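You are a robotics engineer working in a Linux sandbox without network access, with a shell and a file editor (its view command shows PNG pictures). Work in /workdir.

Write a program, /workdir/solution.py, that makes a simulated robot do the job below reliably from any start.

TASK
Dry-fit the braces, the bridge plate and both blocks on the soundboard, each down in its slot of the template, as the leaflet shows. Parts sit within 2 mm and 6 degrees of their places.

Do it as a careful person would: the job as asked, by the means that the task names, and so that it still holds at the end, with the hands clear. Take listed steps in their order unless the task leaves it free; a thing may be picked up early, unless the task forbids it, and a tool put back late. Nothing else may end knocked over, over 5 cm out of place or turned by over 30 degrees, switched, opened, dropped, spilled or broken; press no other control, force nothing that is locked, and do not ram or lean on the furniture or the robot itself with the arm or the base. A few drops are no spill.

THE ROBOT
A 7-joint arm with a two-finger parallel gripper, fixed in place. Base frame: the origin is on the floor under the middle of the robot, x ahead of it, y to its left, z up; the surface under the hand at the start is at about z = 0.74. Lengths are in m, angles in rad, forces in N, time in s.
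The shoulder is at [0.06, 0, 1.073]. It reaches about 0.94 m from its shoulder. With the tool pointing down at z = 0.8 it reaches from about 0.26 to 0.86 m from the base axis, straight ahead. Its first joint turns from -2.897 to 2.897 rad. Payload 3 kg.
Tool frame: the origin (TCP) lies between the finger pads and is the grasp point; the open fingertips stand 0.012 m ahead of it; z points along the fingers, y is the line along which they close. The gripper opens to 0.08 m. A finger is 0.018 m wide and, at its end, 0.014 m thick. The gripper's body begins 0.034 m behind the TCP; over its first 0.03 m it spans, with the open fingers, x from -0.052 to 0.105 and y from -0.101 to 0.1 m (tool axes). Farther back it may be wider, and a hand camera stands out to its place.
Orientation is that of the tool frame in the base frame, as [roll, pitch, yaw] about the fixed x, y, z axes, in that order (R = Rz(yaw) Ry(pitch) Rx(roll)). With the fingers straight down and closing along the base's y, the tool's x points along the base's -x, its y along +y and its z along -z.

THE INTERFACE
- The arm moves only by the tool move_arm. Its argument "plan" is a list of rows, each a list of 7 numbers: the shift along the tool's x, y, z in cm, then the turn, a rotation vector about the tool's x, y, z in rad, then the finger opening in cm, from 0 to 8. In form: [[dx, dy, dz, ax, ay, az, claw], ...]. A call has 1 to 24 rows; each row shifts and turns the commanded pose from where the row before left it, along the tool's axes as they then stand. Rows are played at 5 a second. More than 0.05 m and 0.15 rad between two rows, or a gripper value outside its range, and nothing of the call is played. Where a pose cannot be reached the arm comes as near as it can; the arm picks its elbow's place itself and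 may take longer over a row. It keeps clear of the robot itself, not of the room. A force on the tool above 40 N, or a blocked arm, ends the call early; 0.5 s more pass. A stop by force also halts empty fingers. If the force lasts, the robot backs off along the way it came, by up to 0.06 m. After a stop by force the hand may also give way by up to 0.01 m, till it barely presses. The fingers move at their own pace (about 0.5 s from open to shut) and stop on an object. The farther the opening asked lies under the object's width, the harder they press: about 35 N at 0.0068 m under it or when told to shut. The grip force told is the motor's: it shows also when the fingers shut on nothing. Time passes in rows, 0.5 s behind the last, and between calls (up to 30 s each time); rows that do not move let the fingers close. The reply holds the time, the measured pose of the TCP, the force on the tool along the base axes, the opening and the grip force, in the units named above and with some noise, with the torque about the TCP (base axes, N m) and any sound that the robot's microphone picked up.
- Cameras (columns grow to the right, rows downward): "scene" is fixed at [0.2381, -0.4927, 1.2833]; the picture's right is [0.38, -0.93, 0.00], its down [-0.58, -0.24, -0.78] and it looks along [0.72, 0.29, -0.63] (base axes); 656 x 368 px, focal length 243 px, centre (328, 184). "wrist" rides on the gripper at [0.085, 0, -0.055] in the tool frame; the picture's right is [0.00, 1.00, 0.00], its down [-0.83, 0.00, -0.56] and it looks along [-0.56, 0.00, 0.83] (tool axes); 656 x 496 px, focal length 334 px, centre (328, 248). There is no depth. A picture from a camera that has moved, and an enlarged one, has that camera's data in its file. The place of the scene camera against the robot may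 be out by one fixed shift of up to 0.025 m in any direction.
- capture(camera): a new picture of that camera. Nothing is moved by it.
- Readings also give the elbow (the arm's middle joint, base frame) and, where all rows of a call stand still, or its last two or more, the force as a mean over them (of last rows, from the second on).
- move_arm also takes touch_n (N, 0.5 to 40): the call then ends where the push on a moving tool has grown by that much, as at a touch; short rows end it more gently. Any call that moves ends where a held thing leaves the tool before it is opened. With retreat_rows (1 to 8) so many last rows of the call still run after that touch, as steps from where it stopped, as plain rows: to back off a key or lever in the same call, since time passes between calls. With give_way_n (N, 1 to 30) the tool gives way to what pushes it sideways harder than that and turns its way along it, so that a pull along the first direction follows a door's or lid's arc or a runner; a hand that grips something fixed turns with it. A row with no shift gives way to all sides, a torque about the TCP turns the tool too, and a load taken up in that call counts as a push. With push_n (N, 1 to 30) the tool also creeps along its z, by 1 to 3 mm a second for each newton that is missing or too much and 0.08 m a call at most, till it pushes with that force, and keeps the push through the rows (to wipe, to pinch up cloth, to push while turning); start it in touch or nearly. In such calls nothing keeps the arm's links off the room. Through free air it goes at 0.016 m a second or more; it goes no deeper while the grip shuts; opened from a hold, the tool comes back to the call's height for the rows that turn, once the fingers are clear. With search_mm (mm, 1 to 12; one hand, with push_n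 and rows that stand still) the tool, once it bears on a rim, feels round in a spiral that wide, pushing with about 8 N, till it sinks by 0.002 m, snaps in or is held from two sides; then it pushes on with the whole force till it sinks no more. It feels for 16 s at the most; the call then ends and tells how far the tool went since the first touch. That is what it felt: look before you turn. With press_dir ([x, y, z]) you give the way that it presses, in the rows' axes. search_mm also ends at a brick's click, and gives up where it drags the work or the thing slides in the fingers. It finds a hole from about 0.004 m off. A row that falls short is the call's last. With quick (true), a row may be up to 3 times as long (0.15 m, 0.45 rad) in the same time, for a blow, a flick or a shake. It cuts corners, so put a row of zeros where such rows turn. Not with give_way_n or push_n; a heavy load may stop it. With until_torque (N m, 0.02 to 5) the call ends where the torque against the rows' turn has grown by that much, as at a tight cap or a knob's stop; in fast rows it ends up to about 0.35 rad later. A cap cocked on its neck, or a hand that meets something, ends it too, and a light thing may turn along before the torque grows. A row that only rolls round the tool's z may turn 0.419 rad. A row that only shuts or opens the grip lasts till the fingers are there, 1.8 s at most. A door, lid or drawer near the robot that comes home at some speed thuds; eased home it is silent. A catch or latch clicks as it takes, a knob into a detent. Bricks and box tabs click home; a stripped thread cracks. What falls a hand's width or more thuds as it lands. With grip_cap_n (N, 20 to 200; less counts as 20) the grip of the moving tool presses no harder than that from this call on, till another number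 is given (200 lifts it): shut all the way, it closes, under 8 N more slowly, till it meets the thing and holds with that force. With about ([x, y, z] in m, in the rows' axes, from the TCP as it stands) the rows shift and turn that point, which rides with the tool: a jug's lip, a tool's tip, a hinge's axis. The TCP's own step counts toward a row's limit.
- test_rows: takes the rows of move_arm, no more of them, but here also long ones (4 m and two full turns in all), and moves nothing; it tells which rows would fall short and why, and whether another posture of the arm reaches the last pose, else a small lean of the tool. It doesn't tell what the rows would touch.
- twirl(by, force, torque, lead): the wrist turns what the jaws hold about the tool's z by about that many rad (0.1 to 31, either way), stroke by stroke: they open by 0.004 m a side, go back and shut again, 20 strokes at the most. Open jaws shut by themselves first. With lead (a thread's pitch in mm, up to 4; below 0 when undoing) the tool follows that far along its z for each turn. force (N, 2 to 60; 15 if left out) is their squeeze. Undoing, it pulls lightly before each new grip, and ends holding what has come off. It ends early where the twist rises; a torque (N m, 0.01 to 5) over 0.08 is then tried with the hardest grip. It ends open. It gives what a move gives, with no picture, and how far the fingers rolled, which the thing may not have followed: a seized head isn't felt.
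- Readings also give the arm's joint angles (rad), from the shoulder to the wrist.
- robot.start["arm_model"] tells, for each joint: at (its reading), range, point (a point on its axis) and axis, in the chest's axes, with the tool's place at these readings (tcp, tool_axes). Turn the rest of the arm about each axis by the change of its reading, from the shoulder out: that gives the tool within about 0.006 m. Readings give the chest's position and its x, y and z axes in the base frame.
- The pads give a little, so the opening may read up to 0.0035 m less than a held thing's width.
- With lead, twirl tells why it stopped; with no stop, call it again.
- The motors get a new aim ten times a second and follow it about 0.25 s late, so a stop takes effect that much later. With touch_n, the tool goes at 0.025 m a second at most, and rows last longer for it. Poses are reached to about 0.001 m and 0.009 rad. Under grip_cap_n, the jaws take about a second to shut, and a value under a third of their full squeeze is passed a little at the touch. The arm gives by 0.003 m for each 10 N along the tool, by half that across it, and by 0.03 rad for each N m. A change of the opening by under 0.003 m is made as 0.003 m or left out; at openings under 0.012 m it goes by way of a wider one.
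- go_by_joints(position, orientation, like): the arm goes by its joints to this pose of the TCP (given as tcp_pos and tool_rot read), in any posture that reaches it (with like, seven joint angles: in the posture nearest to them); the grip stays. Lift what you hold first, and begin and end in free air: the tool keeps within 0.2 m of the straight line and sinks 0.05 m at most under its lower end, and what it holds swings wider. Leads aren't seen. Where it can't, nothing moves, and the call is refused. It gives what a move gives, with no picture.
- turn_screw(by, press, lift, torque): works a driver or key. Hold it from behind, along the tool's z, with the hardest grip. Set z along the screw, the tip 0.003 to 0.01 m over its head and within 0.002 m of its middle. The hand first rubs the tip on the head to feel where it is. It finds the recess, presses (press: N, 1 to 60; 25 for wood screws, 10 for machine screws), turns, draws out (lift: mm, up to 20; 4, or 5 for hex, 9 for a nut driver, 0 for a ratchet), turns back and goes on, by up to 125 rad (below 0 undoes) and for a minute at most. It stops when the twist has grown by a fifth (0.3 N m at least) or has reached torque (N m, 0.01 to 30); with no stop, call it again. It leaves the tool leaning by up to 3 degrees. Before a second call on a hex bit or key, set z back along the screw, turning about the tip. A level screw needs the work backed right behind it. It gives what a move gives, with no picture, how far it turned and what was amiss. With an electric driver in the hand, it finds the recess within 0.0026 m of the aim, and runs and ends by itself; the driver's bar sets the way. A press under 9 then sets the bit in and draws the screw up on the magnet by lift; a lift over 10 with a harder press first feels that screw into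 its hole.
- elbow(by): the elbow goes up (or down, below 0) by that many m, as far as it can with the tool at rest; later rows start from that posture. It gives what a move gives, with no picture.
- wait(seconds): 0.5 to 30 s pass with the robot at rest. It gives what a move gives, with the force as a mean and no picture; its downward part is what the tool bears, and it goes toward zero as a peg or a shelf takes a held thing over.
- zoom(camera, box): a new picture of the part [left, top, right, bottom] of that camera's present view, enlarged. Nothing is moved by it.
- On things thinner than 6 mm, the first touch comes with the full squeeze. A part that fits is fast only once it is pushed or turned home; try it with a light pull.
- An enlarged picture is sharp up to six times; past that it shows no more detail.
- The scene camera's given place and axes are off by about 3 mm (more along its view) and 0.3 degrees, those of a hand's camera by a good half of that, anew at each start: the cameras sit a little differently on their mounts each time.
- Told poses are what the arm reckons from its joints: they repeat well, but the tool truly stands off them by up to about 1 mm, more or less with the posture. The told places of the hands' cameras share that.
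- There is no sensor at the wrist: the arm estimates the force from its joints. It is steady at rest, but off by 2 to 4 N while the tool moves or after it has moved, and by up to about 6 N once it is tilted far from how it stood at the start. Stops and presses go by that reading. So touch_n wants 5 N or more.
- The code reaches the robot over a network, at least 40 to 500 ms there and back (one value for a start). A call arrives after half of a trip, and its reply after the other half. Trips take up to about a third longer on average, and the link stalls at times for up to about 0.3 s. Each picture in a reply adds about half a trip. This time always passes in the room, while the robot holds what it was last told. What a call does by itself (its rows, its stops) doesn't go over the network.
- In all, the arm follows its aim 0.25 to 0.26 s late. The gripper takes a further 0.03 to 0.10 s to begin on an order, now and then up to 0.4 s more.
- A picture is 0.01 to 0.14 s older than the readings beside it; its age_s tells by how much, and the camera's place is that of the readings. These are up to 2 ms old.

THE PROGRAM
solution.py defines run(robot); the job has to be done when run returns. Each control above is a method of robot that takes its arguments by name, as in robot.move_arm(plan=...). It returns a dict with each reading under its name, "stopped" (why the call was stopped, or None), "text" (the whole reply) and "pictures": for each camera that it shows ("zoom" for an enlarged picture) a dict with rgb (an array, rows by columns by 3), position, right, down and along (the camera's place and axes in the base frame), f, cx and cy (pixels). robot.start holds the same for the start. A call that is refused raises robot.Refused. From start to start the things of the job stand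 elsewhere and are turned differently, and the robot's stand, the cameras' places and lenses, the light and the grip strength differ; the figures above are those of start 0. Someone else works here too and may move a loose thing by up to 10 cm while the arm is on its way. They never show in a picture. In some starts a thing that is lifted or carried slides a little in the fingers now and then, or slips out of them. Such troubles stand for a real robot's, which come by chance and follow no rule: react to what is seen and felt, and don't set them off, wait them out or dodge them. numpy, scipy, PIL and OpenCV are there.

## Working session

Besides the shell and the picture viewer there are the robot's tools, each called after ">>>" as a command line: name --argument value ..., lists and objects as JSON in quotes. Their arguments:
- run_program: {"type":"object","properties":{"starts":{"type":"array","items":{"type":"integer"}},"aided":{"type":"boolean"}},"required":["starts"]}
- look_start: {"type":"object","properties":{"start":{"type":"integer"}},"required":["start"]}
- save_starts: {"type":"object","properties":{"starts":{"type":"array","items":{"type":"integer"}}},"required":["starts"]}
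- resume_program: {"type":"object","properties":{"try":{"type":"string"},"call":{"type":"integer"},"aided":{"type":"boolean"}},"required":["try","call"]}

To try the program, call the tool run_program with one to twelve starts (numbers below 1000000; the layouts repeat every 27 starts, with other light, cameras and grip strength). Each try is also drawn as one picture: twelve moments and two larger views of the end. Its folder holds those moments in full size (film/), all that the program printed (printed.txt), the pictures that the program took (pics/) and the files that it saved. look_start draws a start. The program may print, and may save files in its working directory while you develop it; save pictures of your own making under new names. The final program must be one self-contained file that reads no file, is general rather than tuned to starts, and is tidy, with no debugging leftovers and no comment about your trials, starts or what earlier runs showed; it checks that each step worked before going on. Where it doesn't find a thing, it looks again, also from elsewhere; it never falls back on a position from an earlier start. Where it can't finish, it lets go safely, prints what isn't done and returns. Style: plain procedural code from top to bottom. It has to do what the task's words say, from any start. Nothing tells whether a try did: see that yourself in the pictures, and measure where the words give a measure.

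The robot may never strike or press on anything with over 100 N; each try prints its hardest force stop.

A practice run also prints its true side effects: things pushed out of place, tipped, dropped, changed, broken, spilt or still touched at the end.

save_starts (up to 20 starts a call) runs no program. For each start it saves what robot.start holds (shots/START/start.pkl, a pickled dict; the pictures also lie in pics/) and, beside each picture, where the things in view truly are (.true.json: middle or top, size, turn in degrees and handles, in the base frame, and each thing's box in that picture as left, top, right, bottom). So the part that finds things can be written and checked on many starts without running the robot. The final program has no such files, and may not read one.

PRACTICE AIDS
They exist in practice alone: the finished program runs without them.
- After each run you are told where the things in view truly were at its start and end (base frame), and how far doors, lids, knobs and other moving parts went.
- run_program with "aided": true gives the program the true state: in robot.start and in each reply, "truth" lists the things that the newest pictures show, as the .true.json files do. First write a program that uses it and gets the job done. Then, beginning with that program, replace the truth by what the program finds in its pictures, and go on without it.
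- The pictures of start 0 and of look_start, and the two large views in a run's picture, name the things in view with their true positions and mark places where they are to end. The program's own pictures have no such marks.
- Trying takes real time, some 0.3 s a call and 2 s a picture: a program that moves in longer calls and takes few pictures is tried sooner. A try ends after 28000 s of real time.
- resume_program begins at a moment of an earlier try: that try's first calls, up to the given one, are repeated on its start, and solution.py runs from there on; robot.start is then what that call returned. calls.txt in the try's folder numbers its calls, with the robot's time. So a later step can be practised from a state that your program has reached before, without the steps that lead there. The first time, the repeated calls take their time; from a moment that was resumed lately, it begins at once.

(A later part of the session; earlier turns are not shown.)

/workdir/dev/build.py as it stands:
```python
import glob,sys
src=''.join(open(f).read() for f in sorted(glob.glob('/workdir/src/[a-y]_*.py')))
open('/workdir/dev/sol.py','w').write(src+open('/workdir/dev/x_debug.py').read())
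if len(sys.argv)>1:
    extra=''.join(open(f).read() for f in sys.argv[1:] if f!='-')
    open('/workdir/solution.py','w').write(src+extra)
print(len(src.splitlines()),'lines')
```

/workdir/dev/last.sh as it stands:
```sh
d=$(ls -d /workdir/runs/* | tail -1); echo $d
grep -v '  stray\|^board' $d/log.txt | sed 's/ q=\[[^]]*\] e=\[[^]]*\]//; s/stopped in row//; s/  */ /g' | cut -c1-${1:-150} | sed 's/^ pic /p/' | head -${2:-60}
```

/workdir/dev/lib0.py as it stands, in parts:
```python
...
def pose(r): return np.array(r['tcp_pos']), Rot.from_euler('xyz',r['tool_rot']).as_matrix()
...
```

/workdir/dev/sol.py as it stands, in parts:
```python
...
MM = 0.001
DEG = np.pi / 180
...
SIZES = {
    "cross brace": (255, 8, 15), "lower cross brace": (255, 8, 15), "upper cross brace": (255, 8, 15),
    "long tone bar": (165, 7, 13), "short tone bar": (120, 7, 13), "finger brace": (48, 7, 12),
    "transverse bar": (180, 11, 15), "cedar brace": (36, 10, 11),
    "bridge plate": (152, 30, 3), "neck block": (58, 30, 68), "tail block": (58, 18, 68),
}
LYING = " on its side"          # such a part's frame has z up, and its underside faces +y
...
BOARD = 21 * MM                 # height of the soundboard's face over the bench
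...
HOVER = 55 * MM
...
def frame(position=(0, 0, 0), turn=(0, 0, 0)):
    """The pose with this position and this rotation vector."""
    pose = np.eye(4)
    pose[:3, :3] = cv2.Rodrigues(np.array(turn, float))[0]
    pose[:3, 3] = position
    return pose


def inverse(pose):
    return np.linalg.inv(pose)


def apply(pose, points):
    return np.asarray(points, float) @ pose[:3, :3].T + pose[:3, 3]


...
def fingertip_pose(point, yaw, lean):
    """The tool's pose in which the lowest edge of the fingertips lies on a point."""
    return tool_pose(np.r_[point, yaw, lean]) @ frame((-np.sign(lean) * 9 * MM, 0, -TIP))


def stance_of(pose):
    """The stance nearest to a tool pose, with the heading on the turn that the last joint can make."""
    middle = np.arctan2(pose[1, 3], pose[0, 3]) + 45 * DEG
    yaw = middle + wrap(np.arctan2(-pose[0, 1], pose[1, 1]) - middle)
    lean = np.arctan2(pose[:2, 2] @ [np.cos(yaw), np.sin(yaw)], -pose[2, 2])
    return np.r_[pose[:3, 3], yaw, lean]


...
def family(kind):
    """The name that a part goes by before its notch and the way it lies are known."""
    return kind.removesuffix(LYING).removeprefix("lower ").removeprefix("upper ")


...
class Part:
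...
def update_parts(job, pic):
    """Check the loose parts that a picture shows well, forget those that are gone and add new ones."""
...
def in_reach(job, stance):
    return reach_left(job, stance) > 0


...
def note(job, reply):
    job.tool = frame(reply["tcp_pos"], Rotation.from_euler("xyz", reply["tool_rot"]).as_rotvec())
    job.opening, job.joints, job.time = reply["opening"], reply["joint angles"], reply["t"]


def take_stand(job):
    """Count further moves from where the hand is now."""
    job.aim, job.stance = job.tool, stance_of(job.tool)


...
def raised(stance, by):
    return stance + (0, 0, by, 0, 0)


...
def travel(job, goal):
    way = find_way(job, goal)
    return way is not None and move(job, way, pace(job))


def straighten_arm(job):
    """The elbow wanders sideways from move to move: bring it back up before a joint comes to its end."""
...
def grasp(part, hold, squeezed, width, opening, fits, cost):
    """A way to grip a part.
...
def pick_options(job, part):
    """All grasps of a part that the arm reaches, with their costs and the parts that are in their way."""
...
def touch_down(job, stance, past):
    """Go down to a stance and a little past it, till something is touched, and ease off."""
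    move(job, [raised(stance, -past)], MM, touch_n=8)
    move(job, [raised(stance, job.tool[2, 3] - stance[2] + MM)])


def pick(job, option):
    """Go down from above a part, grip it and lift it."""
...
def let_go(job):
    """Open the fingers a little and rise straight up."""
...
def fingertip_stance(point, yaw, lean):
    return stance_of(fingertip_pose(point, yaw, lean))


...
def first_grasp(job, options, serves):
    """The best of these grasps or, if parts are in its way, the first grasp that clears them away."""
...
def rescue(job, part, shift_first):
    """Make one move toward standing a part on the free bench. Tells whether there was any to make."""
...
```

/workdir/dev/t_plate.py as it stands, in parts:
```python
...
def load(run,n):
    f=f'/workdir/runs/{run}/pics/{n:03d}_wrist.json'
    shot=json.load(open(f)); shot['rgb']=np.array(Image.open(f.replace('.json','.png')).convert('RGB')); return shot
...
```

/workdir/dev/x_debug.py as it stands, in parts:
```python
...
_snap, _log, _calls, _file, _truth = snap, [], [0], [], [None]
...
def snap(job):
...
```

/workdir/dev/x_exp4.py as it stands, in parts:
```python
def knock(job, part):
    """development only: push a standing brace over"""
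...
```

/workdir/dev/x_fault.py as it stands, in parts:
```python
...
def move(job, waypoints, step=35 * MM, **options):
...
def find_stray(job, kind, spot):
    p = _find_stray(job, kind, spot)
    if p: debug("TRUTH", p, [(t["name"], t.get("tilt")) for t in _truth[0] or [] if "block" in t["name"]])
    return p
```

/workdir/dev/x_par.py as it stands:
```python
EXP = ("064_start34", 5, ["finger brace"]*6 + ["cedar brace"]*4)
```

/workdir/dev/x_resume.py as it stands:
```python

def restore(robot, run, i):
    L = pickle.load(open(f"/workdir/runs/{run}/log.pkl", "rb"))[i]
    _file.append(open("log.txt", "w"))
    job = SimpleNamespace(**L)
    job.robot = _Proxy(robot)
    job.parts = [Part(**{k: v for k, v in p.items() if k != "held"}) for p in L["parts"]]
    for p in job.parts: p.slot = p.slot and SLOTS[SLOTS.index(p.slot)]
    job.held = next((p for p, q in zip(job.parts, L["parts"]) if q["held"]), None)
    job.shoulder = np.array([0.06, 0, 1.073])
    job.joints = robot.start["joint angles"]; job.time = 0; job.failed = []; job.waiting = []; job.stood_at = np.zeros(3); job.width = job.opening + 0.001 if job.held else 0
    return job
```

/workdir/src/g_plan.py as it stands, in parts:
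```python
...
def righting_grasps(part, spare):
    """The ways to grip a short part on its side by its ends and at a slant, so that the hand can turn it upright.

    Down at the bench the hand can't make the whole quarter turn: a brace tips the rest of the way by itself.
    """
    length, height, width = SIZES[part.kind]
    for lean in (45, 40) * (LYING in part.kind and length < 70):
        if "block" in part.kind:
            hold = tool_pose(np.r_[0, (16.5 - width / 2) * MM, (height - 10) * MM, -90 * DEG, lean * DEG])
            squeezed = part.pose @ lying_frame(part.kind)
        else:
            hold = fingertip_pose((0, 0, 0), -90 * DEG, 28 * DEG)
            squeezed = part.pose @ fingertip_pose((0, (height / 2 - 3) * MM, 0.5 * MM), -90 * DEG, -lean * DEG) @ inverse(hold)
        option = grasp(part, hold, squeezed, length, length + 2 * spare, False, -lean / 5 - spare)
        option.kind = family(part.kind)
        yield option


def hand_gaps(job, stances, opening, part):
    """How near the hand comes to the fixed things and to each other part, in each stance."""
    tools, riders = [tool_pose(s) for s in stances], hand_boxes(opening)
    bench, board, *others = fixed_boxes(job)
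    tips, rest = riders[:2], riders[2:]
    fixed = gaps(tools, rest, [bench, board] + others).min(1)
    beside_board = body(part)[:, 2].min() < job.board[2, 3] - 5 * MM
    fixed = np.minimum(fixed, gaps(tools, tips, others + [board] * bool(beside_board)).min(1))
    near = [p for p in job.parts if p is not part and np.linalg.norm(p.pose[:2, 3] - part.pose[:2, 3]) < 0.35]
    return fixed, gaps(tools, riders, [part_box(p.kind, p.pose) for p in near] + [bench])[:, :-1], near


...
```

```bash
cd /workdir; awk '/^slot/{n++} n==3' runs/065_start34/log.txt | grep -v "  stray\|TRUTH" | sed 's/q=\[.*\] e=\[[^]]*\]//; s/stopped in row//' | cut -c1-140 | sed -n 8,95p
```

```text
  pic 17
    #113 t=358.4 move 6  -> [ 695.6 -356.   827.8] op=80.0 g=0 F=[1. 0. 0.]   
  pic 18
found finger brace on its side [23.4 -268.0 -21.0 | -0.0 0.0 26.8] False
    #115 t=364.1 move 10  -> [ 677.7 -357.9  809.3] op=19.9 g=0 F=[ 1. -1. -0.]   
    #116 t=366.3 move 4 {'touch_n': 8} -> [ 677.9 -358.   774.6] op=19.9 g=0 F=[ 0. -0.  0.]   
    #117 t=369.0 move 10 {'touch_n': 8} -> [ 677.7 -358.7  754.9] op=19.9 g=0 F=[ 0. -1. -1.]   
    #118 t=370.1 move 1  -> [ 677.7 -358.6  755. ] op=10.9 g=31 F=[ 0. -1. -1.]   
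    #119 t=371.7 move 4  -> [ 677.7 -358.6  779.7] op=10.9 g=31 F=[ 1.  0. -2.]   
    #120 t=376.6 move 6  -> [ 562.4 -405.1  770.1] op=10.9 g=31 F=[ 1.  0. -1.]   
    #121 t=381.3 move 24 {'touch_n': 8} -> [ 563.1 -405.1  754.4] op=10.9 g=31 F=[ 0. -0.  0.]  STOP  20: the force on the tool changed by a
    #122 t=382.3 move 1  -> [ 562.1 -404.1  755.6] op=10.9 g=31 F=[1. 0. 0.]   
    #123 t=383.4 move 1  -> [ 563.5 -404.1  755.4] op=16.8 g=0 F=[0. 1. 0.]   
    #124 t=385.2 move 5  -> [ 562.6 -404.4  799.9] op=16.8 g=0 F=[ 0.  0. -1.]   
    #125 t=388.2 move 11  -> [ 576.4 -403.7  931.7] op=80.0 g=0 F=[ 0.  1. -1.]   
  pic 19
    #127 t=391.5 move 6  -> [ 595.2 -417.   824.9] op=80.0 g=0 F=[ 1. -1.  0.]   
  pic 20
found finger brace on its side [-90.0 -319.0 -21.0 | -0.0 0.0 0.6] False
    #129 t=397.3 move 10  -> [ 575.2 -403.2  811.7] op=64.0 g=0 F=[ 1.  4. -2.]   
    #130 t=399.4 move 4 {'touch_n': 8} -> [ 575.  -402.3  776.3] op=64.0 g=0 F=[ 1.  4. -2.]   
    #131 t=402.2 move 10 {'touch_n': 8} -> [ 575.2 -402.5  756.2] op=64.0 g=0 F=[ 1.  4. -1.]   
    #132 t=403.9 move 1  -> [ 575.2 -402.5  756.2] op=46.8 g=30 F=[ 1.  4. -1.]   
    #133 t=405.4 move 4  -> [ 575.3 -402.8  781.2] op=46.8 g=31 F=[ 2.  3. -3.]   
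    #134 t=413.6 move 24  -> [ 596.1 -373.7  781.4] op=46.8 g=31 F=[ 1.  0. -2.]   
    #135 t=416.4 move 10  -> [ 603.9 -363.1  769.4] op=46.8 g=31 F=[0. 1. 0.]   
    #136 t=420.9 move 24 {'touch_n': 8} -> [ 604.2 -363.   756.3] op=46.8 g=31 F=[1. 2. 1.]  STOP  19: the force on the tool changed by as m
    #137 t=421.9 move 1  -> [ 603.2 -362.8  757.2] op=46.8 g=31 F=[2. 1. 0.]   
    #138 t=423.3 move 1  -> [ 603.2 -362.8  757.1] op=53.0 g=0 F=[ 2.  1. -0.]   
    #139 t=425.1 move 5  -> [ 603.4 -363.5  801.7] op=53.0 g=0 F=[2. 1. 0.]   
    #140 t=430.7 move 24  -> [ 605.8 -364.9  931.4] op=80.0 g=0 F=[ 1. -0. -1.]   
    #141 t=432.5 move 5  -> [ 606.6 -364.7  931.2] op=80.0 g=0 F=[ 1.  1. -1.]   
  pic 21
    #143 t=436.0 move 6  -> [ 624.1 -375.   823.8] op=80.0 g=0 F=[ 1.  1. -0.]   
  pic 22
found finger brace on its side [-61.0 -278.4 -21.0 | -0.0 -0.0 45.0] False
    #145 t=446.6 move 24  -> [ 617.5 -377.4  823.6] op=0.0 g=22 F=[ 0.  1. -1.]   
    #146 t=447.8 move 2  -> [ 617.2 -376.4  772.3] op=0.0 g=22 F=[2. 0. 0.]   
    #147 t=450.3 move 9 {'touch_n': 8} -> [ 617.  -377.2  754.1] op=0.0 g=22 F=[0. 0. 0.]   
    #148 t=452.6 move 8 {'touch_n': 12} -> [ 597.3 -356.3  754.2] op=0.0 g=23 F=[ 1.  0. -1.]   
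    #149 t=454.6 move 6  -> [ 600.2 -358.5  799.4] op=0.0 g=22 F=[ 0.  0. -2.]   
    #150 t=460.2 move 24  -> [ 604.6 -363.1  932.2] op=80.0 g=0 F=[ 0.  0. -0.]   
    #151 t=461.8 move 4  -> [ 606.  -363.5  932.2] op=80.0 g=0 F=[ 1. -0. -0.]   
  pic 23
    #153 t=465.5 move 6  -> [ 620.8 -367.   817.4] op=80.0 g=0 F=[0. 1. 0.]   
  pic 24
found finger brace on its side [-78.3 -261.5 -21.0 | -0.0 -0.0 45.1] False
    #155 t=470.4 move 5  -> [ 585.2 -345.2  811.8] op=64.0 g=0 F=[ 1.  1. -0.]   
    #156 t=472.6 move 4 {'touch_n': 8} -> [ 585.6 -344.6  776.5] op=64.0 g=0 F=[ 1.  2. -0.]   
    #157 t=475.3 move 10 {'touch_n': 8} -> [ 586.1 -345.   756.7] op=64.0 g=0 F=[ 1.  2. -1.]   
    #158 t=477.0 move 1  -> [ 586.1 -344.9  756.7] op=46.8 g=30 F=[ 1.  2. -1.]   
    #159 t=478.5 move 4  -> [ 586.  -344.9  781.6] op=46.8 g=31 F=[ 1.  2. -1.]   
    #160 t=486.8 move 24  -> [ 600.6 -361.4  781.6] op=46.8 g=31 F=[ 1.  2. -1.]   
    #161 t=488.3 move 4  -> [ 603.9 -363.9  770.8] op=46.8 g=32 F=[ 1.  1. -0.]   
    #162 t=492.9 move 24 {'touch_n': 8} -> [ 604.3 -363.9  756.1] op=46.8 g=31 F=[1. 1. 1.]  STOP  19: the force on the tool changed by as m
    #163 t=493.8 move 1  -> [ 602.9 -363.5  757.3] op=46.8 g=31 F=[ 1.  0. -0.]   
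    #164 t=495.0 move 1  -> [ 603.  -363.2  757.1] op=53.0 g=0 F=[ 1.  1. -0.]   
    #165 t=496.7 move 5  -> [ 603.3 -363.7  801.8] op=53.0 g=0 F=[ 1.  1. -2.]   
    #166 t=502.3 move 24  -> [ 563.2  -38.1 1020.4] op=80.0 g=0 F=[ 1.  1. -2.]   
    #167 t=503.7 move 3  -> [5.5860e+02 2.0000e-01 1.0202e+03] op=80.0 g=0 F=[ 0. -0. -2.]   
    #168 t=506.1 go_b 0 {'position': [0.56, 0.0, 1.02], 'orientation': [3.141592653589793, 0, 3.141592653589793], 'like': [0, 0.3, 0, 1.8, 0
    #169 t=509.9 move 15  -> [ 608.  -364.8  932.6] op=80.0 g=0 F=[ 1.  1. -0.]   
  pic 25
    #171 t=513.6 move 6  -> [ 612.2 -363.4  823.3] op=80.0 g=0 F=[1. 0. 0.]   
  pic 26
found finger brace on its side [-74.0 -266.4 -21.0 | 0.0 -0.0 -135.1] False
    #173 t=520.7 move 17  -> [ 592.2 -351.4  810.6] op=20.3 g=0 F=[ 0.  0. -0.]   
    #174 t=522.9 move 4 {'touch_n': 8} -> [ 591.5 -350.8  774.3] op=20.3 g=0 F=[-0.  0. -1.]   
    #175 t=525.6 move 10 {'touch_n': 8} -> [ 591.6 -351.   754.6] op=20.3 g=0 F=[ 0.  0. -1.]   
    #176 t=526.6 move 1  -> [ 591.6 -350.9  754.6] op=10.9 g=31 F=[ 0.  0. -1.]   
    #177 t=528.2 move 4  -> [ 591.9 -350.7  780.3] op=10.9 g=31 F=[ 0.  0. -0.]   
    #178 t=534.6 move 15  -> [ 605.5 -364.4  769.8] op=10.9 g=31 F=[ 0.  0. -1.]   
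    #179 t=539.3 move 24 {'touch_n': 8} -> [ 605.3 -364.6  754.5] op=10.9 g=31 F=[-1.  0. -1.]  STOP  20: the force on the tool changed by a
    #180 t=540.3 move 1  -> [ 605.2 -364.6  755.5] op=10.9 g=31 F=[-1.  0. -2.]   
    #181 t=541.5 move 1  -> [ 605.2 -364.7  755.4] op=16.8 g=0 F=[-1.  0. -2.]   
    #182 t=543.2 move 5  -> [ 604.6 -364.9  800.2] op=16.8 g=0 F=[ 1.  1. -1.]   
    #183 t=545.8 move 9  -> [ 606.3 -365.8  931.6] op=80.0 g=0 F=[1. 0. 0.]   
  pic 27
    #185 t=549.2 move 6  -> [ 628.9 -376.9  824.5] op=80.0 g=0 F=[ 1.  0. -1.]   
  pic 28
found finger brace on its side [-57.7 -279.4 -21.0 | -0.0 0.0 -44.3] False
    #187 t=557.8 move 14  -> [ 595.1 -377.4  772.6] op=0.0 g=24 F=[ 1.  0. -0.]   
    #188 t=560.3 move 9 {'touch_n': 8} -> [ 593.9 -378.   754.2] op=0.0 g=24 F=[ 0. -0. -1.]   
    #189 t=562.7 move 8 {'touch_n': 12} -> [ 614.1 -357.2  754.3] op=0.0 g=24 F=[ 0. -0. -0.]   
    #190 t=564.6 move 6  -> [ 611.4 -359.8  799. ] op=0.0 g=25 F=[ 1.  1. -1.]   
    #191 t=568.6 move 16  -> [ 609.  -364.8  931.4] op=80.0 g=0 F=[ 1.  0. -0.]   
  pic 29
    #193 t=572.2 move 7  -> [ 647.4 -356.7  824.2] op=80.0 g=0 F=[1. 1. 1.]   
```

```bash
cd /workdir; cat > dev/x_exp5.py <<'E'

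PAR = [45, 28, 3, 0.5]
def righting_grasps(part, spare):
    length, height, width = SIZES[part.kind]
    for lean in (PAR[0],) * (LYING in part.kind and length < 70):
        hold = fingertip_pose((0, 0, 0), -90 * DEG, PAR[1] * DEG)
        squeezed = part.pose @ fingertip_pose((0, (height / 2 - PAR[2]) * MM, PAR[3] * MM), -90 * DEG, -lean * DEG) @ inverse(hold)
        option = grasp(part, hold, squeezed, length, length + 2 * spare, False, -lean / 5 - spare)
        option.kind = family(part.kind)
        yield option

def run(robot):
    RUN, PIC, KIND, PARS, N = EXP
    job = restore(robot, RUN, PIC); note(job, robot.start); take_stand(job)
    try:
        update_parts(job, snap(job))
        part = min([p for p in job.parts if p.kind == KIND], key=lambda p: p.pose[0, 3] - p.pose[1, 3])
        for par in PARS:
            PAR[:] = par
            res = []
            for _ in range(3 * N):
                if len(res) == N: break
                option = None
                if LYING not in part.kind:
                    o = min([o for o in pick_options(job, part) if not o.blockers], key=lambda o: o.cost)
                    # lay it down: the righting move backward
                    lying = Part(KIND + LYING, np.eye(4))
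                    straighten_arm(job)
                    knock(job, part) or rescue(job, part, False)
                else:
                    option = first_grasp(job, pick_options(job, part), [])
                    rescue(job, part, False)
                before = part.pose
                job.parts.remove(part)
                part = find_stray(job, KIND, before[:3, 3]); job.parts.append(part)
                if option and LYING not in option.kind:
                    rel = inverse(before) @ part.pose
                    res.append("%s%.0f" % ("U" if LYING not in part.kind else "over" if rel[0, 0] < 0 else "back", rel[1, 3] / MM))
            print(par, res)
    except Exception:
        print(traceback.format_exc())
E
echo 'EXP = ("064_start34", 5, "finger brace", [(45, 21, 3, 0.5), (45, 17, 3, 0.5), (45, 21, 4.5, 0.5), (45, 24, 5.5, 0.3)], 5)' > dev/x_par.py; python3 dev/build.py dev/x_debug.py dev/x_resume.py dev/x_par.py dev/x_fault.py dev/x_exp4.py dev/x_exp5.py
```

```text
1524 lines
```

>>> resume_program --try "064_start34" --call 19 --aided true

```text
start 34: the program ran to its end; ended at 1133 s after 406 calls; force stops 0; side effects: none; picture: runs/066_start34/film.png
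truly, at the start (base frame, m): lower cross brace middle [0.692, 0.189, 0.748], turned -2.0 degrees; upper cross brace middle [0.641, 0.244, 0.747], turned 2.0 degrees; transverse bar middle [0.729, 0.3, 0.747], turned 0.0 degrees; long tone bar middle [0.653, 0.339, 0.746], turned 2.0 degrees; short tone bar middle [0.646, 0.391, 0.746], turned 11.0 degrees; finger brace middle [0.452, -0.222, 0.746], turned -10.0 degrees; finger brace middle [0.683, -0.344, 0.746], turned 27.0 degrees; finger brace middle [0.517, -0.341, 0.746], turned -24.0 degrees; finger brace middle [0.581, -0.388, 0.746], turned 4.0 degrees; finger brace middle [0.463, -0.394, 0.746], turned 13.0 degrees; finger brace middle [0.696, -0.397, 0.746], turned 2.0 degrees; cedar brace middle [0.476, -0.434, 0.745], turned -13.0 degrees; cedar brace middle [0.64, -0.478, 0.745], turned -13.0 degrees; cedar brace middle [0.544, -0.493, 0.745], turned -26.0 degrees; cedar brace middle [0.754, -0.527, 0.745], turned -11.0 degrees; neck block middle [0.793, -0.354, 0.774], turned -94.0 degrees
truly, at the end (base frame, m): lower cross brace middle [0.692, 0.189, 0.748], turned -2.0 degrees; upper cross brace middle [0.641, 0.244, 0.747], turned 2.0 degrees; transverse bar middle [0.729, 0.3, 0.747], turned 0.0 degrees; long tone bar middle [0.653, 0.339, 0.746], turned 2.0 degrees; short tone bar middle [0.646, 0.391, 0.746], turned 11.0 degrees; finger brace middle [0.386, -0.452, 0.746], turned -45.0 degrees; finger brace middle [0.683, -0.344, 0.746], turned 27.0 degrees; finger brace middle [0.517, -0.341, 0.746], turned -24.0 degrees; finger brace middle [0.454, 0.356, 0.746], turned 0.0 degrees; finger brace middle [0.696, -0.397, 0.746], turned 2.0 degrees; cedar brace middle [0.423, 0.276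, 0.746], turned 1.0 degrees; cedar brace middle [0.544, -0.493, 0.745], turned -26.0 degrees; cedar brace middle [0.754, -0.527, 0.745], turned -11.0 degrees; neck block middle [0.793, -0.354, 0.774], turned -94.0 degrees; tail block middle [0.78, -0.413, 0.774], turned -100.0 degrees; bridge plate middle [0.784, -0.474, 0.755], turned -81.0 degrees
(45, 21, 3, 0.5) ['over-3', 'back-0', 'U-13', 'over-4', 'back-37']
(45, 17, 3, 0.5) ['U-13', 'back-21', 'back-22', 'back-21', 'U-12']
(45, 21, 4.5, 0.5) ['U-10', 'over-4', 'back0', 'U-13', 'U-12']
(45, 24, 5.5, 0.3) ['U-11', 'U-11', 'U-11', 'U-11', 'U-11']
```

```bash
cd /workdir; python3 - <<'E'
import pickle
for r in ("064_start49","064_start36"):
    L=pickle.load(open(f"/workdir/runs/{r}/log.pkl","rb"))
    print([(i,l['call'],len(l['parts'])) for i,l in enumerate(L[:9])])
E
sed -i 's|res.append("%s%.0f" % ("U" if LYING not in part.kind else "over" if rel\[0, 0\] < 0 else "back", rel\[1, 3\] / MM))|res.append("%s%.0f/%s" % ("U" if LYING not in part.kind else "over" if rel[0, 0] < 0 else "back", rel[1, 3] / MM, _ops[-1]))|' dev/x_exp5.py; cat >> dev/x_exp5.py <<'E'

_ops = []
_park = park
def park(job):
    _ops.append("%.1f" % (job.opening / MM))
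    return _park(job)
E
echo 'EXP = ("064_start49", 5, "finger brace", [(45, 24, 6.5, 0.3), (45, 27, 6.5, 0.3), (45, 24, 5.5, 1.3), (45, 24, 7.5, 0.3), (45, 24, 5.5, 0.3)], 5)' > dev/x_par.py; python3 dev/build.py dev/x_debug.py dev/x_resume.py dev/x_par.py dev/x_fault.py dev/x_exp4.py dev/x_exp5.py
```

```text
[(0, 9, 0), (1, 11, 0), (2, 13, 0), (3, 15, 0), (4, 18, 13), (5, 20, 18), (6, 31, 18), (7, 44, 18), (8, 50, 18)]
[(0, 9, 0), (1, 11, 0), (2, 13, 0), (3, 15, 0), (4, 18, 13), (5, 21, 18), (6, 27, 18), (7, 34, 18), (8, 36, 18)]
1524 lines
```

>>> resume_program --try "064_start49" --call 20 --aided true

```text
start 49: the program ran to its end; ended at 1564 s after 545 calls; force stops 0; side effects: none; picture: runs/067_start49/film.png
truly, at the start (base frame, m): lower cross brace middle [0.691, 0.21, 0.748], turned 3.0 degrees; upper cross brace middle [0.601, 0.25, 0.747], turned -4.0 degrees; transverse bar middle [0.636, 0.299, 0.747], turned -4.0 degrees; long tone bar middle [0.675, 0.33, 0.746], turned 0.0 degrees; short tone bar middle [0.582, 0.396, 0.746], turned -6.0 degrees; finger brace middle [0.558, -0.337, 0.746], turned -19.0 degrees; finger brace middle [0.66, -0.352, 0.746], turned -12.0 degrees; finger brace middle [0.462, -0.345, 0.746], turned -9.0 degrees; finger brace middle [0.582, -0.379, 0.746], turned 20.0 degrees; finger brace middle [0.567, -0.434, 0.746], turned 10.0 degrees; finger brace middle [0.683, -0.447, 0.746], turned 3.0 degrees; cedar brace middle [0.467, -0.394, 0.745], turned 3.0 degrees; cedar brace middle [0.581, -0.468, 0.745], turned 17.0 degrees; cedar brace middle [0.578, -0.539, 0.745], turned -17.0 degrees; cedar brace middle [0.521, -0.506, 0.745], turned -5.0 degrees; neck block middle [0.844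, -0.332, 0.774], turned -64.0 degrees
truly, at the end (base frame, m): lower cross brace middle [0.691, 0.21, 0.748], turned 3.0 degrees; finger brace middle [0.388, -0.453, 0.746], turned -44.0 degrees; finger brace middle [0.567, -0.434, 0.746], turned 10.0 degrees; finger brace middle [0.683, -0.447, 0.746], turned 3.0 degrees; cedar brace middle [0.521, -0.506, 0.745], turned -5.0 degrees; neck block middle [0.844, -0.332, 0.774], turned -64.0 degrees; tail block middle [0.746, -0.375, 0.774], turned -72.0 degrees; bridge plate middle [0.813, -0.449, 0.755], turned -71.0 degrees; red plug middle [0.682, -0.61, 0.747], turned -90.0 degrees; plate rest middle [0.813, -0.449, 0.746], turned 19.0 degrees
(45, 24, 6.5, 0.3) ['U-11/47.0', 'over-3/47.0', 'back0/9.0', 'back4/9.0', 'U-12/47.0']
(45, 27, 6.5, 0.3) ['U-11/47.0', 'back-12/47.0', 'U-10/47.0', 'U-10/47.0', 'U-12/47.0']
(45, 24, 5.5, 1.3) ['over-3/47.0', 'over-4/47.0', 'U-12/47.0', 'U-12/47.0', 'U-12/47.0']
(45, 24, 7.5, 0.3) ['U-10/47.0', 'U-12/47.0', 'U-11/47.0', 'U-12/47.0', 'U-11/47.0']
(45, 24, 5.5, 0.3) ['U-10/47.0', 'U-11/47.0', 'U-12/47.0', 'U-11/47.0', 'U-12/47.0']
```

```bash
cd /workdir; python3 - <<'E'
p='/workdir/src/g_plan.py'
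s=open(p).read()
s=s.replace('''hold = fingertip_pose((0, 0, 0), -90 * DEG, 28 * DEG)''','''hold = fingertip_pose((0, 0, 0), -90 * DEG, (69 - lean) * DEG)''')
s=s.replace('''(0, (height / 2 - 3) * MM, 0.5 * MM), -90''','''(0, (height / 2 - 6) * MM, 0.3 * MM), -90''')
open(p,'w').write(s)
E
python3 - <<'E'
import re
s=open('/workdir/src/g_plan.py').read()
print(s[s.index("def righting_grasps"):s.index("def hand_gaps")])
E
cat > dev/x_exp6.py <<'E'

def run(robot):
    RUN, PIC, KIND, PARS = EXP
    job = restore(robot, RUN, PIC); note(job, robot.start); take_stand(job)
    try:
        update_parts(job, snap(job))
        part = next(p for p in job.parts if p.kind == KIND)
        def refind(part):
            job.parts.remove(part)
            part = find_stray(job, KIND, part.pose[:3, 3]); job.parts.append(part)
            return part
        for par in PARS:
            straighten_arm(job)
            if LYING not in part.kind:
                if not knock(job, part):
                    rescue(job, part, False); part = refind(part); knock(job, part)
                part = refind(part)
            if LYING not in part.kind:
                print("not knocked"); continue
            length, width, height = np.array(SIZES[part.kind]) * MM
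            place = job.board @ frame((-157 * MM - 20 * MM - width / 2, 221 * MM, -BOARD), (0, 0, -90 * DEG))
            options = [o for o in pick_options(job, part) if not o.blockers and in_reach(job, stance_of(place @ o.hold))]
            option = options[0]
            job.claw = float(option.opening)
            travel(job, raised(option.stance, HOVER)); pick(job, option)
            stance = stance_of(place @ inverse(job.grip))
            travel(job, raised(stance, 30 * MM)); touch_down(job, stance, 10 * MM); let_go(job); part.pose = place
            way = place[:3, 1]
            tips, lean, up, fwd, force = par
            stance = fingertip_stance(apply(place, (10 * MM, -width / 2 - 14 * MM, tips * MM)), np.arctan2(way[1], way[0]), lean * DEG)
            job.claw = 0
            travel(job, raised(stance, 20 * MM)); move(job, [stance], 2 * MM, touch_n=8)
            move(job, [stance + np.r_[way * 40 * MM, 0, 0]], 2 * MM, touch_n=force)
            at = job.stance
            snap(job)
            move(job, [raised(at, up * MM), raised(at + np.r_[way * fwd * MM, 0, 0], (up + 2) * MM)], 1.5 * MM, touch_n=30)
            snap(job)
            back = job.stance - np.r_[way * 3 * MM, 0, 0]
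            move(job, [raised(back, 3 * MM), raised(back, 45 * MM)], 10 * MM)
            part = refind(part)
            print(par, np.round(apply(inverse(job.board), at[:3]) / MM, 1), part.kind, part.stray, np.round((inverse(job.board) @ part.pose)[:3, 3] / MM, 1), [t.get("tilt") for t in _truth[0] if t["name"] == KIND])
    except Exception:
        print(traceback.format_exc())
E
echo 'EXP = ("064_start49", 5, "short tone bar", [(1, 0, 15, 4, 8), (1, 0, 15, 4, 8), (1, 0, 17, 6, 6)])' > dev/x_par.py; python3 dev/build.py dev/x_debug.py dev/x_resume.py dev/x_par.py dev/x_fault.py dev/x_exp4.py dev/x_exp6.py
```

```text
def righting_grasps(part, spare):
    """The ways to grip a short part on its side by its ends and at a slant, so that the hand can turn it upright.

    Down at the bench the hand can't make the whole quarter turn: a brace tips the rest of the way by itself.
    """
    length, height, width = SIZES[part.kind]
    for lean in (45, 40) * (LYING in part.kind and length < 70):
        if "block" in part.kind:
            hold = tool_pose(np.r_[0, (16.5 - width / 2) * MM, (height - 10) * MM, -90 * DEG, lean * DEG])
            squeezed = part.pose @ lying_frame(part.kind)
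        else:
            hold = fingertip_pose((0, 0, 0), -90 * DEG, (69 - lean) * DEG)
            squeezed = part.pose @ fingertip_pose((0, (height / 2 - 6) * MM, 0.3 * MM), -90 * DEG, -lean * DEG) @ inverse(hold)
        option = grasp(part, hold, squeezed, length, length + 2 * spare, False, -lean / 5 - spare)
        option.kind = family(part.kind)
        yield option



1524 lines
```

>>> resume_program --try "064_start49" --call 20 --aided true

```text
start 49: the program ran to its end; ended at 182 s after 54 calls; force stops 0; side effects: none; picture: runs/068_start49/film.png
truly, at the start (base frame, m): lower cross brace middle [0.691, 0.21, 0.748], turned 3.0 degrees; upper cross brace middle [0.601, 0.25, 0.747], turned -4.0 degrees; transverse bar middle [0.636, 0.299, 0.747], turned -4.0 degrees; long tone bar middle [0.675, 0.33, 0.746], turned 0.0 degrees; short tone bar middle [0.582, 0.396, 0.746], turned -6.0 degrees; finger brace middle [0.558, -0.337, 0.746], turned -19.0 degrees; finger brace middle [0.66, -0.352, 0.746], turned -12.0 degrees; finger brace middle [0.462, -0.345, 0.746], turned -9.0 degrees; finger brace middle [0.582, -0.379, 0.746], turned 20.0 degrees; finger brace middle [0.567, -0.434, 0.746], turned 10.0 degrees; finger brace middle [0.683, -0.447, 0.746], turned 3.0 degrees; cedar brace middle [0.467, -0.394, 0.745], turned 3.0 degrees; cedar brace middle [0.581, -0.468, 0.745], turned 17.0 degrees; cedar brace middle [0.578, -0.539, 0.745], turned -17.0 degrees; cedar brace middle [0.521, -0.506, 0.745], turned -5.0 degrees; neck block middle [0.844, -0.332, 0.774], turned -64.0 degrees
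truly, at the end (base frame, m): lower cross brace middle [0.691, 0.21, 0.748], turned 3.0 degrees; upper cross brace middle [0.601, 0.25, 0.747], turned -4.0 degrees; transverse bar middle [0.636, 0.299, 0.747], turned -4.0 degrees; short tone bar middle [0.498, 0.137, 0.743], turned -90.0 degrees; finger brace middle [0.558, -0.337, 0.746], turned -19.0 degrees; finger brace middle [0.66, -0.352, 0.746], turned -12.0 degrees; finger brace middle [0.462, -0.345, 0.746], turned -9.0 degrees; finger brace middle [0.582, -0.379, 0.746], turned 20.0 degrees; finger brace middle [0.567, -0.434, 0.746], turned 10.0 degrees; finger brace middle [0.683, -0.447, 0.746], turned 3.0 degrees; cedar brace middle [0.467, -0.394, 0.745], turned 3.0 degrees; cedar brace middle [0.581, -0.468, 0.745], turned 17.0 degrees; cedar brace middle [0.578, -0.539, 0.745], turned -17.0 degrees; cedar brace middle [0.521, -0.506, 0.745], turned -5.0 degrees; neck block middle [0.844, -0.332, 0.774], turned -64.0 degrees; tail block middle [0.746, -0.375, 0.774], turned -72.0 degrees
not knocked
not knocked
(1, 0, 17, 6, 6) [-183.2  210.8   -8.8] short tone bar on its side True [-166.4  220.6    5.4] [90]
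```

```bash
cd /workdir; tail -32 runs/068_start49/log.txt | sed 's/ e=\[[^]]*\]//; s/stopped in row//' | cut -c1-170; python3 - <<'E'
import glob,cv2,numpy as np
f=sorted(glob.glob('/workdir/runs/068_start49/pics/*wrist.png'))[-4:]
ims=[cv2.imread(x) for x in f]
cv2.imwrite('/workdir/pics/m.png',np.vstack([np.hstack(ims[:2]),np.hstack(ims[2:])]))
E
```

```text
    #36 t=140.1 move 1  -> [481.3 136.6 754.3] op=17.3 g=0 F=[-3. -2.  3.] q=[ 0.4  0.4 -0.1  2.5  0.2  0.2  1.7]  
    #37 t=141.9 move 5  -> [481.6 137.1 799. ] op=17.9 g=0 F=[-1.  0.  0.] q=[ 0.5  0.3 -0.2  2.6  0.1  0.3  1.8]  
    #38 t=145.9 move 15  -> [461.7 127.1 773. ] op=0.0 g=17 F=[-0. -0.  2.] q=[ 0.2  0.3  0.1  2.6 -0.2  0.2  0.4]  
    #39 t=148.8 move 10 {'touch_n': 8} -> [461.1 127.  752.6] op=0.0 g=17 F=[ 0. -1.  2.] q=[ 0.2  0.4  0.1  2.6 -0.2  0.1  0.4]  
    #40 t=152.4 move 20 {'touch_n': 6} -> [482.3 126.8 751.9] op=0.0 g=17 F=[-2. -0. -0.] q=[ 0.2  0.4  0.1  2.5 -0.2  0.2  0.4] STOP  14: the force on the tool changed b
  pic 7
    #42 t=157.1 move 17 {'touch_n': 30} -> [488.5 127.3 771.5] op=0.0 g=17 F=[-1. -0. -1.] q=[ 0.2  0.4  0.1  2.5 -0.2  0.2  0.4]  
  pic 8
    #44 t=159.6 move 6  -> [485.6 127.  816.4] op=0.0 g=18 F=[ 0. -1.  1.] q=[ 0.1  0.2  0.1  2.6 -0.1  0.3  0.4]  
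    #45 t=162.7 move 11  -> [519.8 148.4 926.7] op=80.0 g=0 F=[-1. -1.  0.] q=[ 0.1  0.4  0.2  2.  -0.   1.4  0.1]  
  pic 9
    #47 t=166.8 move 6  -> [539.3 147.3 816.5] op=80.0 g=0 F=[0. 0. 0.] q=[ 0.1  0.6  0.2  1.9 -0.1  1.3  0.1]  
  pic 10
  stray short tone bar 0 [-163.8 230.0 3.0 | 0.0 -0.0 90.4] 1.00 0.48
  stray short tone bar 0 [-165.4 236.3 17.2 | -9.7 -6.5 90.3] 1.00 0.41
  stray short tone bar on its side 0 [-164.0 212.8 3.0 | -0.0 -0.0 -86.3] 1.00 0.58
  stray short tone bar on its side 0 [-164.3 214.1 11.2 | -8.1 -3.8 -86.4] 1.00 0.58
  stray short tone bar on its side 0 [-165.6 218.2 3.0 | 0.0 0.0 88.6] 1.00 0.35
  stray short tone bar on its side 0 [-165.7 229.8 3.9 | 0.7 -0.6 93.2] 1.00 0.34
    #49 t=170.2 move 6  -> [671.5 170.9 816.7] op=80.0 g=0 F=[ 0. -1.  0.] q=[ 0.2  1.   0.1  1.1 -0.1  1.6  0.1]  
  pic 11
    #51 t=175.6 move 13  -> [663.1 -62.8 980.6] op=80.0 g=0 F=[ 2. -1.  2.] q=[-0.1  0.5  0.   1.5 -0.   1.5 -0.1]  
  pic 12
    #53 t=181.8 move 14  -> [534.9 154.4 816.4] op=80.0 g=0 F=[ 1. -1.  1.] q=[ 0.2  0.6  0.2  1.9 -0.1  1.2  0.1]  
  pic 13
  stray short tone bar 0 [-164.4 230.8 3.0 | -0.0 0.0 90.6] 1.00 0.54
  stray short tone bar 0 [-165.7 238.5 19.3 | -11.8 -7.5 90.1] 1.00 0.32
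  stray short tone bar on its side 0 [-165.9 227.8 3.0 | 0.0 -0.0 -90.2] 1.00 0.49
  stray short tone bar on its side 0 [-166.4 220.6 5.4 | -3.9 0.7 -89.6] 1.00 0.95
  stray short tone bar on its side 0 [-166.6 228.2 3.0 | 0.0 0.0 92.1] 1.00 0.39
  stray short tone bar on its side 0 [-166.1 229.1 3.9 | 0.9 -0.5 93.0] 1.00 0.38
TRUTH short  T(shor [-1  0] z-21/-21 t90) [('neck block', 0)]
```

View /workdir/pics/m.png

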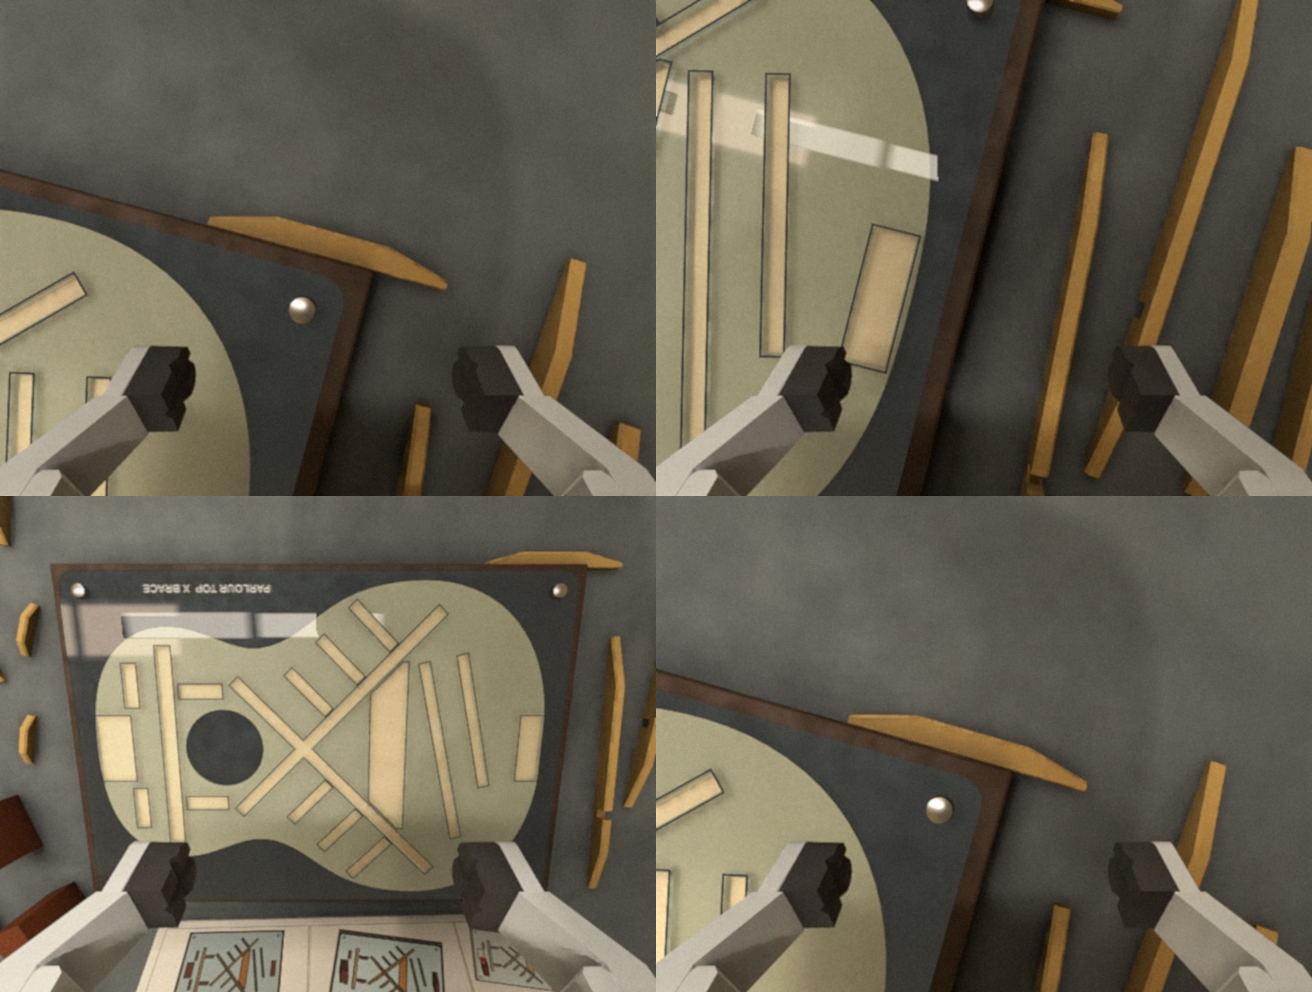

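```bash
cd /workdir; cat > dev/x_exp6.py <<'E'

def run(robot):
    RUN, PIC, KIND, PARS = EXP
    job = restore(robot, RUN, PIC); note(job, robot.start); take_stand(job)
    try:
        for par in PARS:
            place = job.board @ frame((-166.5 * MM, 221 * MM, -BOARD), (0, 0, -90 * DEG))
            width = 13 * MM
            way = place[:3, 1]
            tips, lean, up, fwd, pre = par
            stance = fingertip_stance(apply(place, (10 * MM, -width / 2 - 18 * MM, tips * MM)), np.arctan2(way[1], way[0]), lean * DEG)
            job.claw = 0
            travel(job, raised(stance, 20 * MM)); move(job, [stance], 2 * MM, touch_n=8)
            move(job, [stance + np.r_[way * 30 * MM, 0, 0]], 2 * MM, touch_n=8)
            at = job.stance + np.r_[way * pre * MM, 0, 0]
            move(job, [at])
            for k in range(1, 4):
                move(job, [raised(at, up * MM * k / 3)], 1.5 * MM, touch_n=30)
            move(job, [raised(at + np.r_[way * fwd * MM, 0, 0], (up + 2) * MM)], 1.5 * MM, touch_n=30)
            snap(job)
            back = job.stance - np.r_[way * 3 * MM, 0, 0]
            move(job, [raised(back, 3 * MM), raised(back, 45 * MM)], 10 * MM)
            snap(job)
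            t = [t for t in _truth[0] if t["name"] == KIND][0]
            print(par, np.round(apply(inverse(job.board), at[:3]) / MM, 1), t["tilt"], t["centre"])
            if t["tilt"] < 10: break
    except Exception:
        print(traceback.format_exc())
E
python3 - <<'E'
import pickle
L=pickle.load(open(f"/workdir/runs/068_start49/log.pkl","rb"))
print([(i,l['call'],len(l['parts'])) for i,l in enumerate(L)])
E
echo 'EXP = ("068_start49", 9, "short tone bar", [(1, 0, 15, 4, 2), (1, 0, 15, 4, 3), (1, 10, 15, 4, 2), (1, -10, 15, 4, 2)])' > dev/x_par.py; python3 dev/build.py dev/x_debug.py dev/x_resume.py dev/x_par.py dev/x_fault.py dev/x_exp4.py dev/x_exp6.py
```

```text
[(0, 1, 18), (1, 8, 17), (2, 10, 17), (3, 16, 17), (4, 18, 17), (5, 24, 17), (6, 26, 17), (7, 41, 18), (8, 43, 18), (9, 46, 17), (10, 48, 17), (11, 50, 17), (12, 52, 17), (13, 54, 17)]
1524 lines
```

>>> resume_program --try "068_start49" --call 66 --aided true

```text
start 49: the program ran to its end; ended at 234 s after 44 calls; force stops 0; side effects: none; picture: runs/069_start49/film.png
truly, at the start (base frame, m): lower cross brace middle [0.691, 0.21, 0.748], turned 3.0 degrees; upper cross brace middle [0.601, 0.25, 0.747], turned -4.0 degrees; transverse bar middle [0.636, 0.299, 0.747], turned -4.0 degrees; long tone bar middle [0.675, 0.33, 0.746], turned 0.0 degrees; short tone bar middle [0.582, 0.396, 0.746], turned -6.0 degrees; finger brace middle [0.558, -0.337, 0.746], turned -19.0 degrees; finger brace middle [0.66, -0.352, 0.746], turned -12.0 degrees; finger brace middle [0.462, -0.345, 0.746], turned -9.0 degrees; finger brace middle [0.582, -0.379, 0.746], turned 20.0 degrees; finger brace middle [0.567, -0.434, 0.746], turned 10.0 degrees; finger brace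 middle [0.683, -0.447, 0.746], turned 3.0 degrees; cedar brace middle [0.467, -0.394, 0.745], turned 3.0 degrees; cedar brace middle [0.581, -0.468, 0.745], turned 17.0 degrees; cedar brace middle [0.578, -0.539, 0.745], turned -17.0 degrees; cedar brace middle [0.521, -0.506, 0.745], turned -5.0 degrees; neck block middle [0.844, -0.332, 0.774], turned -64.0 degrees
truly, at the end (base frame, m): lower cross brace middle [0.691, 0.21, 0.748], turned 3.0 degrees; upper cross brace middle [0.601, 0.25, 0.747], turned -4.0 degrees; transverse bar middle [0.636, 0.299, 0.747], turned -4.0 degrees; long tone bar middle [0.675, 0.33, 0.746], turned 0.0 degrees; short tone bar middle [0.498, 0.137, 0.743], turned -90.0 degrees; finger brace middle [0.558, -0.337, 0.746], turned -19.0 degrees; finger brace middle [0.66, -0.352, 0.746], turned -12.0 degrees; finger brace middle [0.462, -0.345, 0.746], turned -9.0 degrees; finger brace middle [0.582, -0.379, 0.746], turned 20.0 degrees; finger brace middle [0.567, -0.434, 0.746], turned 10.0 degrees; finger brace middle [0.683, -0.447, 0.746], turned 3.0 degrees; cedar brace middle [0.467, -0.394, 0.745], turned 3.0 degrees; cedar brace middle [0.581, -0.468, 0.745], turned 17.0 degrees; cedar brace middle [0.578, -0.539, 0.745], turned -17.0 degrees; cedar brace middle [0.521, -0.506, 0.745], turned -5.0 degrees; neck block middle [0.844, -0.332, 0.774], turned -64.0 degrees
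(1, 0, 15, 4, 2) [-181.1  211.6   -8.6] 90 [0.498, 0.137, 0.743]
(1, 0, 15, 4, 3) [-180.   210.7   -8.9] 90 [0.498, 0.137, 0.743]
(1, 10, 15, 4, 2) [-177.8  211.5   -3.1] 90 [0.498, 0.137, 0.743]
(1, -10, 15, 4, 2) [-179.7  211.2   -7.5] 90 [0.498, 0.137, 0.743]
```

```bash
cd /workdir; cat runs/069_start49/log.txt | sed 's/q=\[.*\] e=\[[^]]*\]//; s/stopped in row//' | cut -c1-120 | head -60
```

```text
    #1 t=166.4 move 12  -> [474.8 127.1 773. ] op=0.0 g=16 F=[-0. -2.  2.]   
    #2 t=169.2 move 10 {'touch_n': 8} -> [474.9 127.4 753. ] op=0.0 g=16 F=[ 0. -0.  0.]   
    #3 t=171.4 move 15 {'touch_n': 8} -> [482.4 127.6 752.1] op=0.0 g=16 F=[-0. -1.  1.]  STOP  7: the force on the tool
    #4 t=172.4 move 1  -> [482.5 127.6 752.4] op=0.0 g=16 F=[-6. -1.  1.]   
    #5 t=174.1 move 4 {'touch_n': 30} -> [482.8 127.1 756.9] op=0.0 g=16 F=[-5.  0.  1.]   
    #6 t=175.7 move 4 {'touch_n': 30} -> [484.9 127.7 762. ] op=0.0 g=16 F=[0. 0. 1.]   
    #7 t=177.3 move 4 {'touch_n': 30} -> [484.9 127.1 767.6] op=0.0 g=16 F=[2. 1. 1.]   
    #8 t=178.7 move 3 {'touch_n': 30} -> [489.  127.4 769.9] op=0.0 g=16 F=[-2. -2.  2.]   
  pic 0
    #10 t=181.3 move 6  -> [485.5 127.2 814.1] op=0.0 g=16 F=[ 0. -1.  2.]   
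  pic 1
    #12 t=183.4 move 4  -> [474.9 127.2 773.1] op=0.0 g=16 F=[ 2. -2.  2.]   
    #13 t=186.2 move 10 {'touch_n': 8} -> [475.2 127.4 752.8] op=0.0 g=16 F=[ 1. -0.  2.]   
    #14 t=188.5 move 15 {'touch_n': 8} -> [482.5 126.7 751.8] op=0.0 g=16 F=[ 1. -0.  2.]  STOP  7: the force on the too
    #15 t=189.5 move 1  -> [482.7 126.9 751.9] op=0.0 g=16 F=[-4. -0.  3.]   
    #16 t=191.1 move 4 {'touch_n': 30} -> [482.7 127.2 755.8] op=0.0 g=16 F=[-9. -1. -0.]   
    #17 t=192.7 move 4 {'touch_n': 30} -> [486.6 126.8 763.1] op=0.0 g=16 F=[-0. -0.  3.]   
    #18 t=194.3 move 4 {'touch_n': 30} -> [486.8 126.9 767.4] op=0.0 g=16 F=[3. 0. 1.]   
    #19 t=195.7 move 3 {'touch_n': 30} -> [490.1 126.8 769. ] op=0.0 g=16 F=[ 2. -2. -0.]   
  pic 2
    #21 t=198.2 move 6  -> [486.7 126.3 814.2] op=0.0 g=16 F=[ 1. -1.  0.]   
  pic 3
    #23 t=200.6 move 5  -> [481.9 126.6 774.8] op=0.0 g=17 F=[ 1. -1.  2.]   
    #24 t=203.6 move 10 {'touch_n': 8} -> [482.2 126.6 756.9] op=0.0 g=16 F=[-0. -0.  3.]  STOP  10: the force on the to
    #25 t=205.2 move 15 {'touch_n': 8} -> [485.7 127.5 757.6] op=0.0 g=15 F=[-1. -2.  6.]  STOP  4: the force on the too
    #26 t=206.3 move 1  -> [487.2 127.  757.8] op=0.0 g=16 F=[ 1. -0.  4.]   
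    #27 t=208.0 move 4 {'touch_n': 30} -> [487.1 127.2 761.6] op=0.0 g=16 F=[ 2. -3. -0.]   
    #28 t=209.6 move 4 {'touch_n': 30} -> [487.1 127.7 766.8] op=0.0 g=16 F=[-1. -2. -0.]   
    #29 t=211.3 move 4 {'touch_n': 30} -> [487.9 127.6 771.3] op=0.0 g=16 F=[-1.  0.  0.]   
    #30 t=212.7 move 3 {'touch_n': 30} -> [491.3 127.8 773.8] op=0.0 g=16 F=[ 0. -1.  1.]   
  pic 4
    #32 t=215.3 move 6  -> [488.4 127.3 818.9] op=0.0 g=16 F=[-0. -2.  1.]   
  pic 5
    #34 t=217.9 move 6  -> [467.7 126.8 773.8] op=0.0 g=16 F=[ 1. -0.  1.]   
    #35 t=220.7 move 10 {'touch_n': 8} -> [467.6 126.7 753.7] op=0.0 g=16 F=[-1. -0.  2.]   
    #36 t=223.8 move 15 {'touch_n': 8} -> [483.8 127.2 753.2] op=0.0 g=16 F=[-3. -1.  1.]  STOP  12: the force on the to
    #37 t=224.8 move 1  -> [484.1 127.2 753.2] op=0.0 g=16 F=[-7.  0.  1.]   
    #38 t=226.4 move 4 {'touch_n': 30} -> [484.5 127.3 756.9] op=0.0 g=16 F=[-7.  0.  2.]   
    #39 t=228.0 move 4 {'touch_n': 30} -> [486.8 127.3 763.3] op=0.0 g=16 F=[ 0. -2.  2.]   
    #40 t=229.7 move 4 {'touch_n': 30} -> [486.8 127.3 768.2] op=0.0 g=16 F=[ 2. -1. -2.]   
    #41 t=231.1 move 3 {'touch_n': 30} -> [490.3 127.2 769.8] op=0.0 g=16 F=[-0. -0.  2.]   
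  pic 6
    #43 t=233.6 move 6  -> [487.2 126.8 814.9] op=0.0 g=16 F=[-1. -1.  1.]   
  pic 7
```

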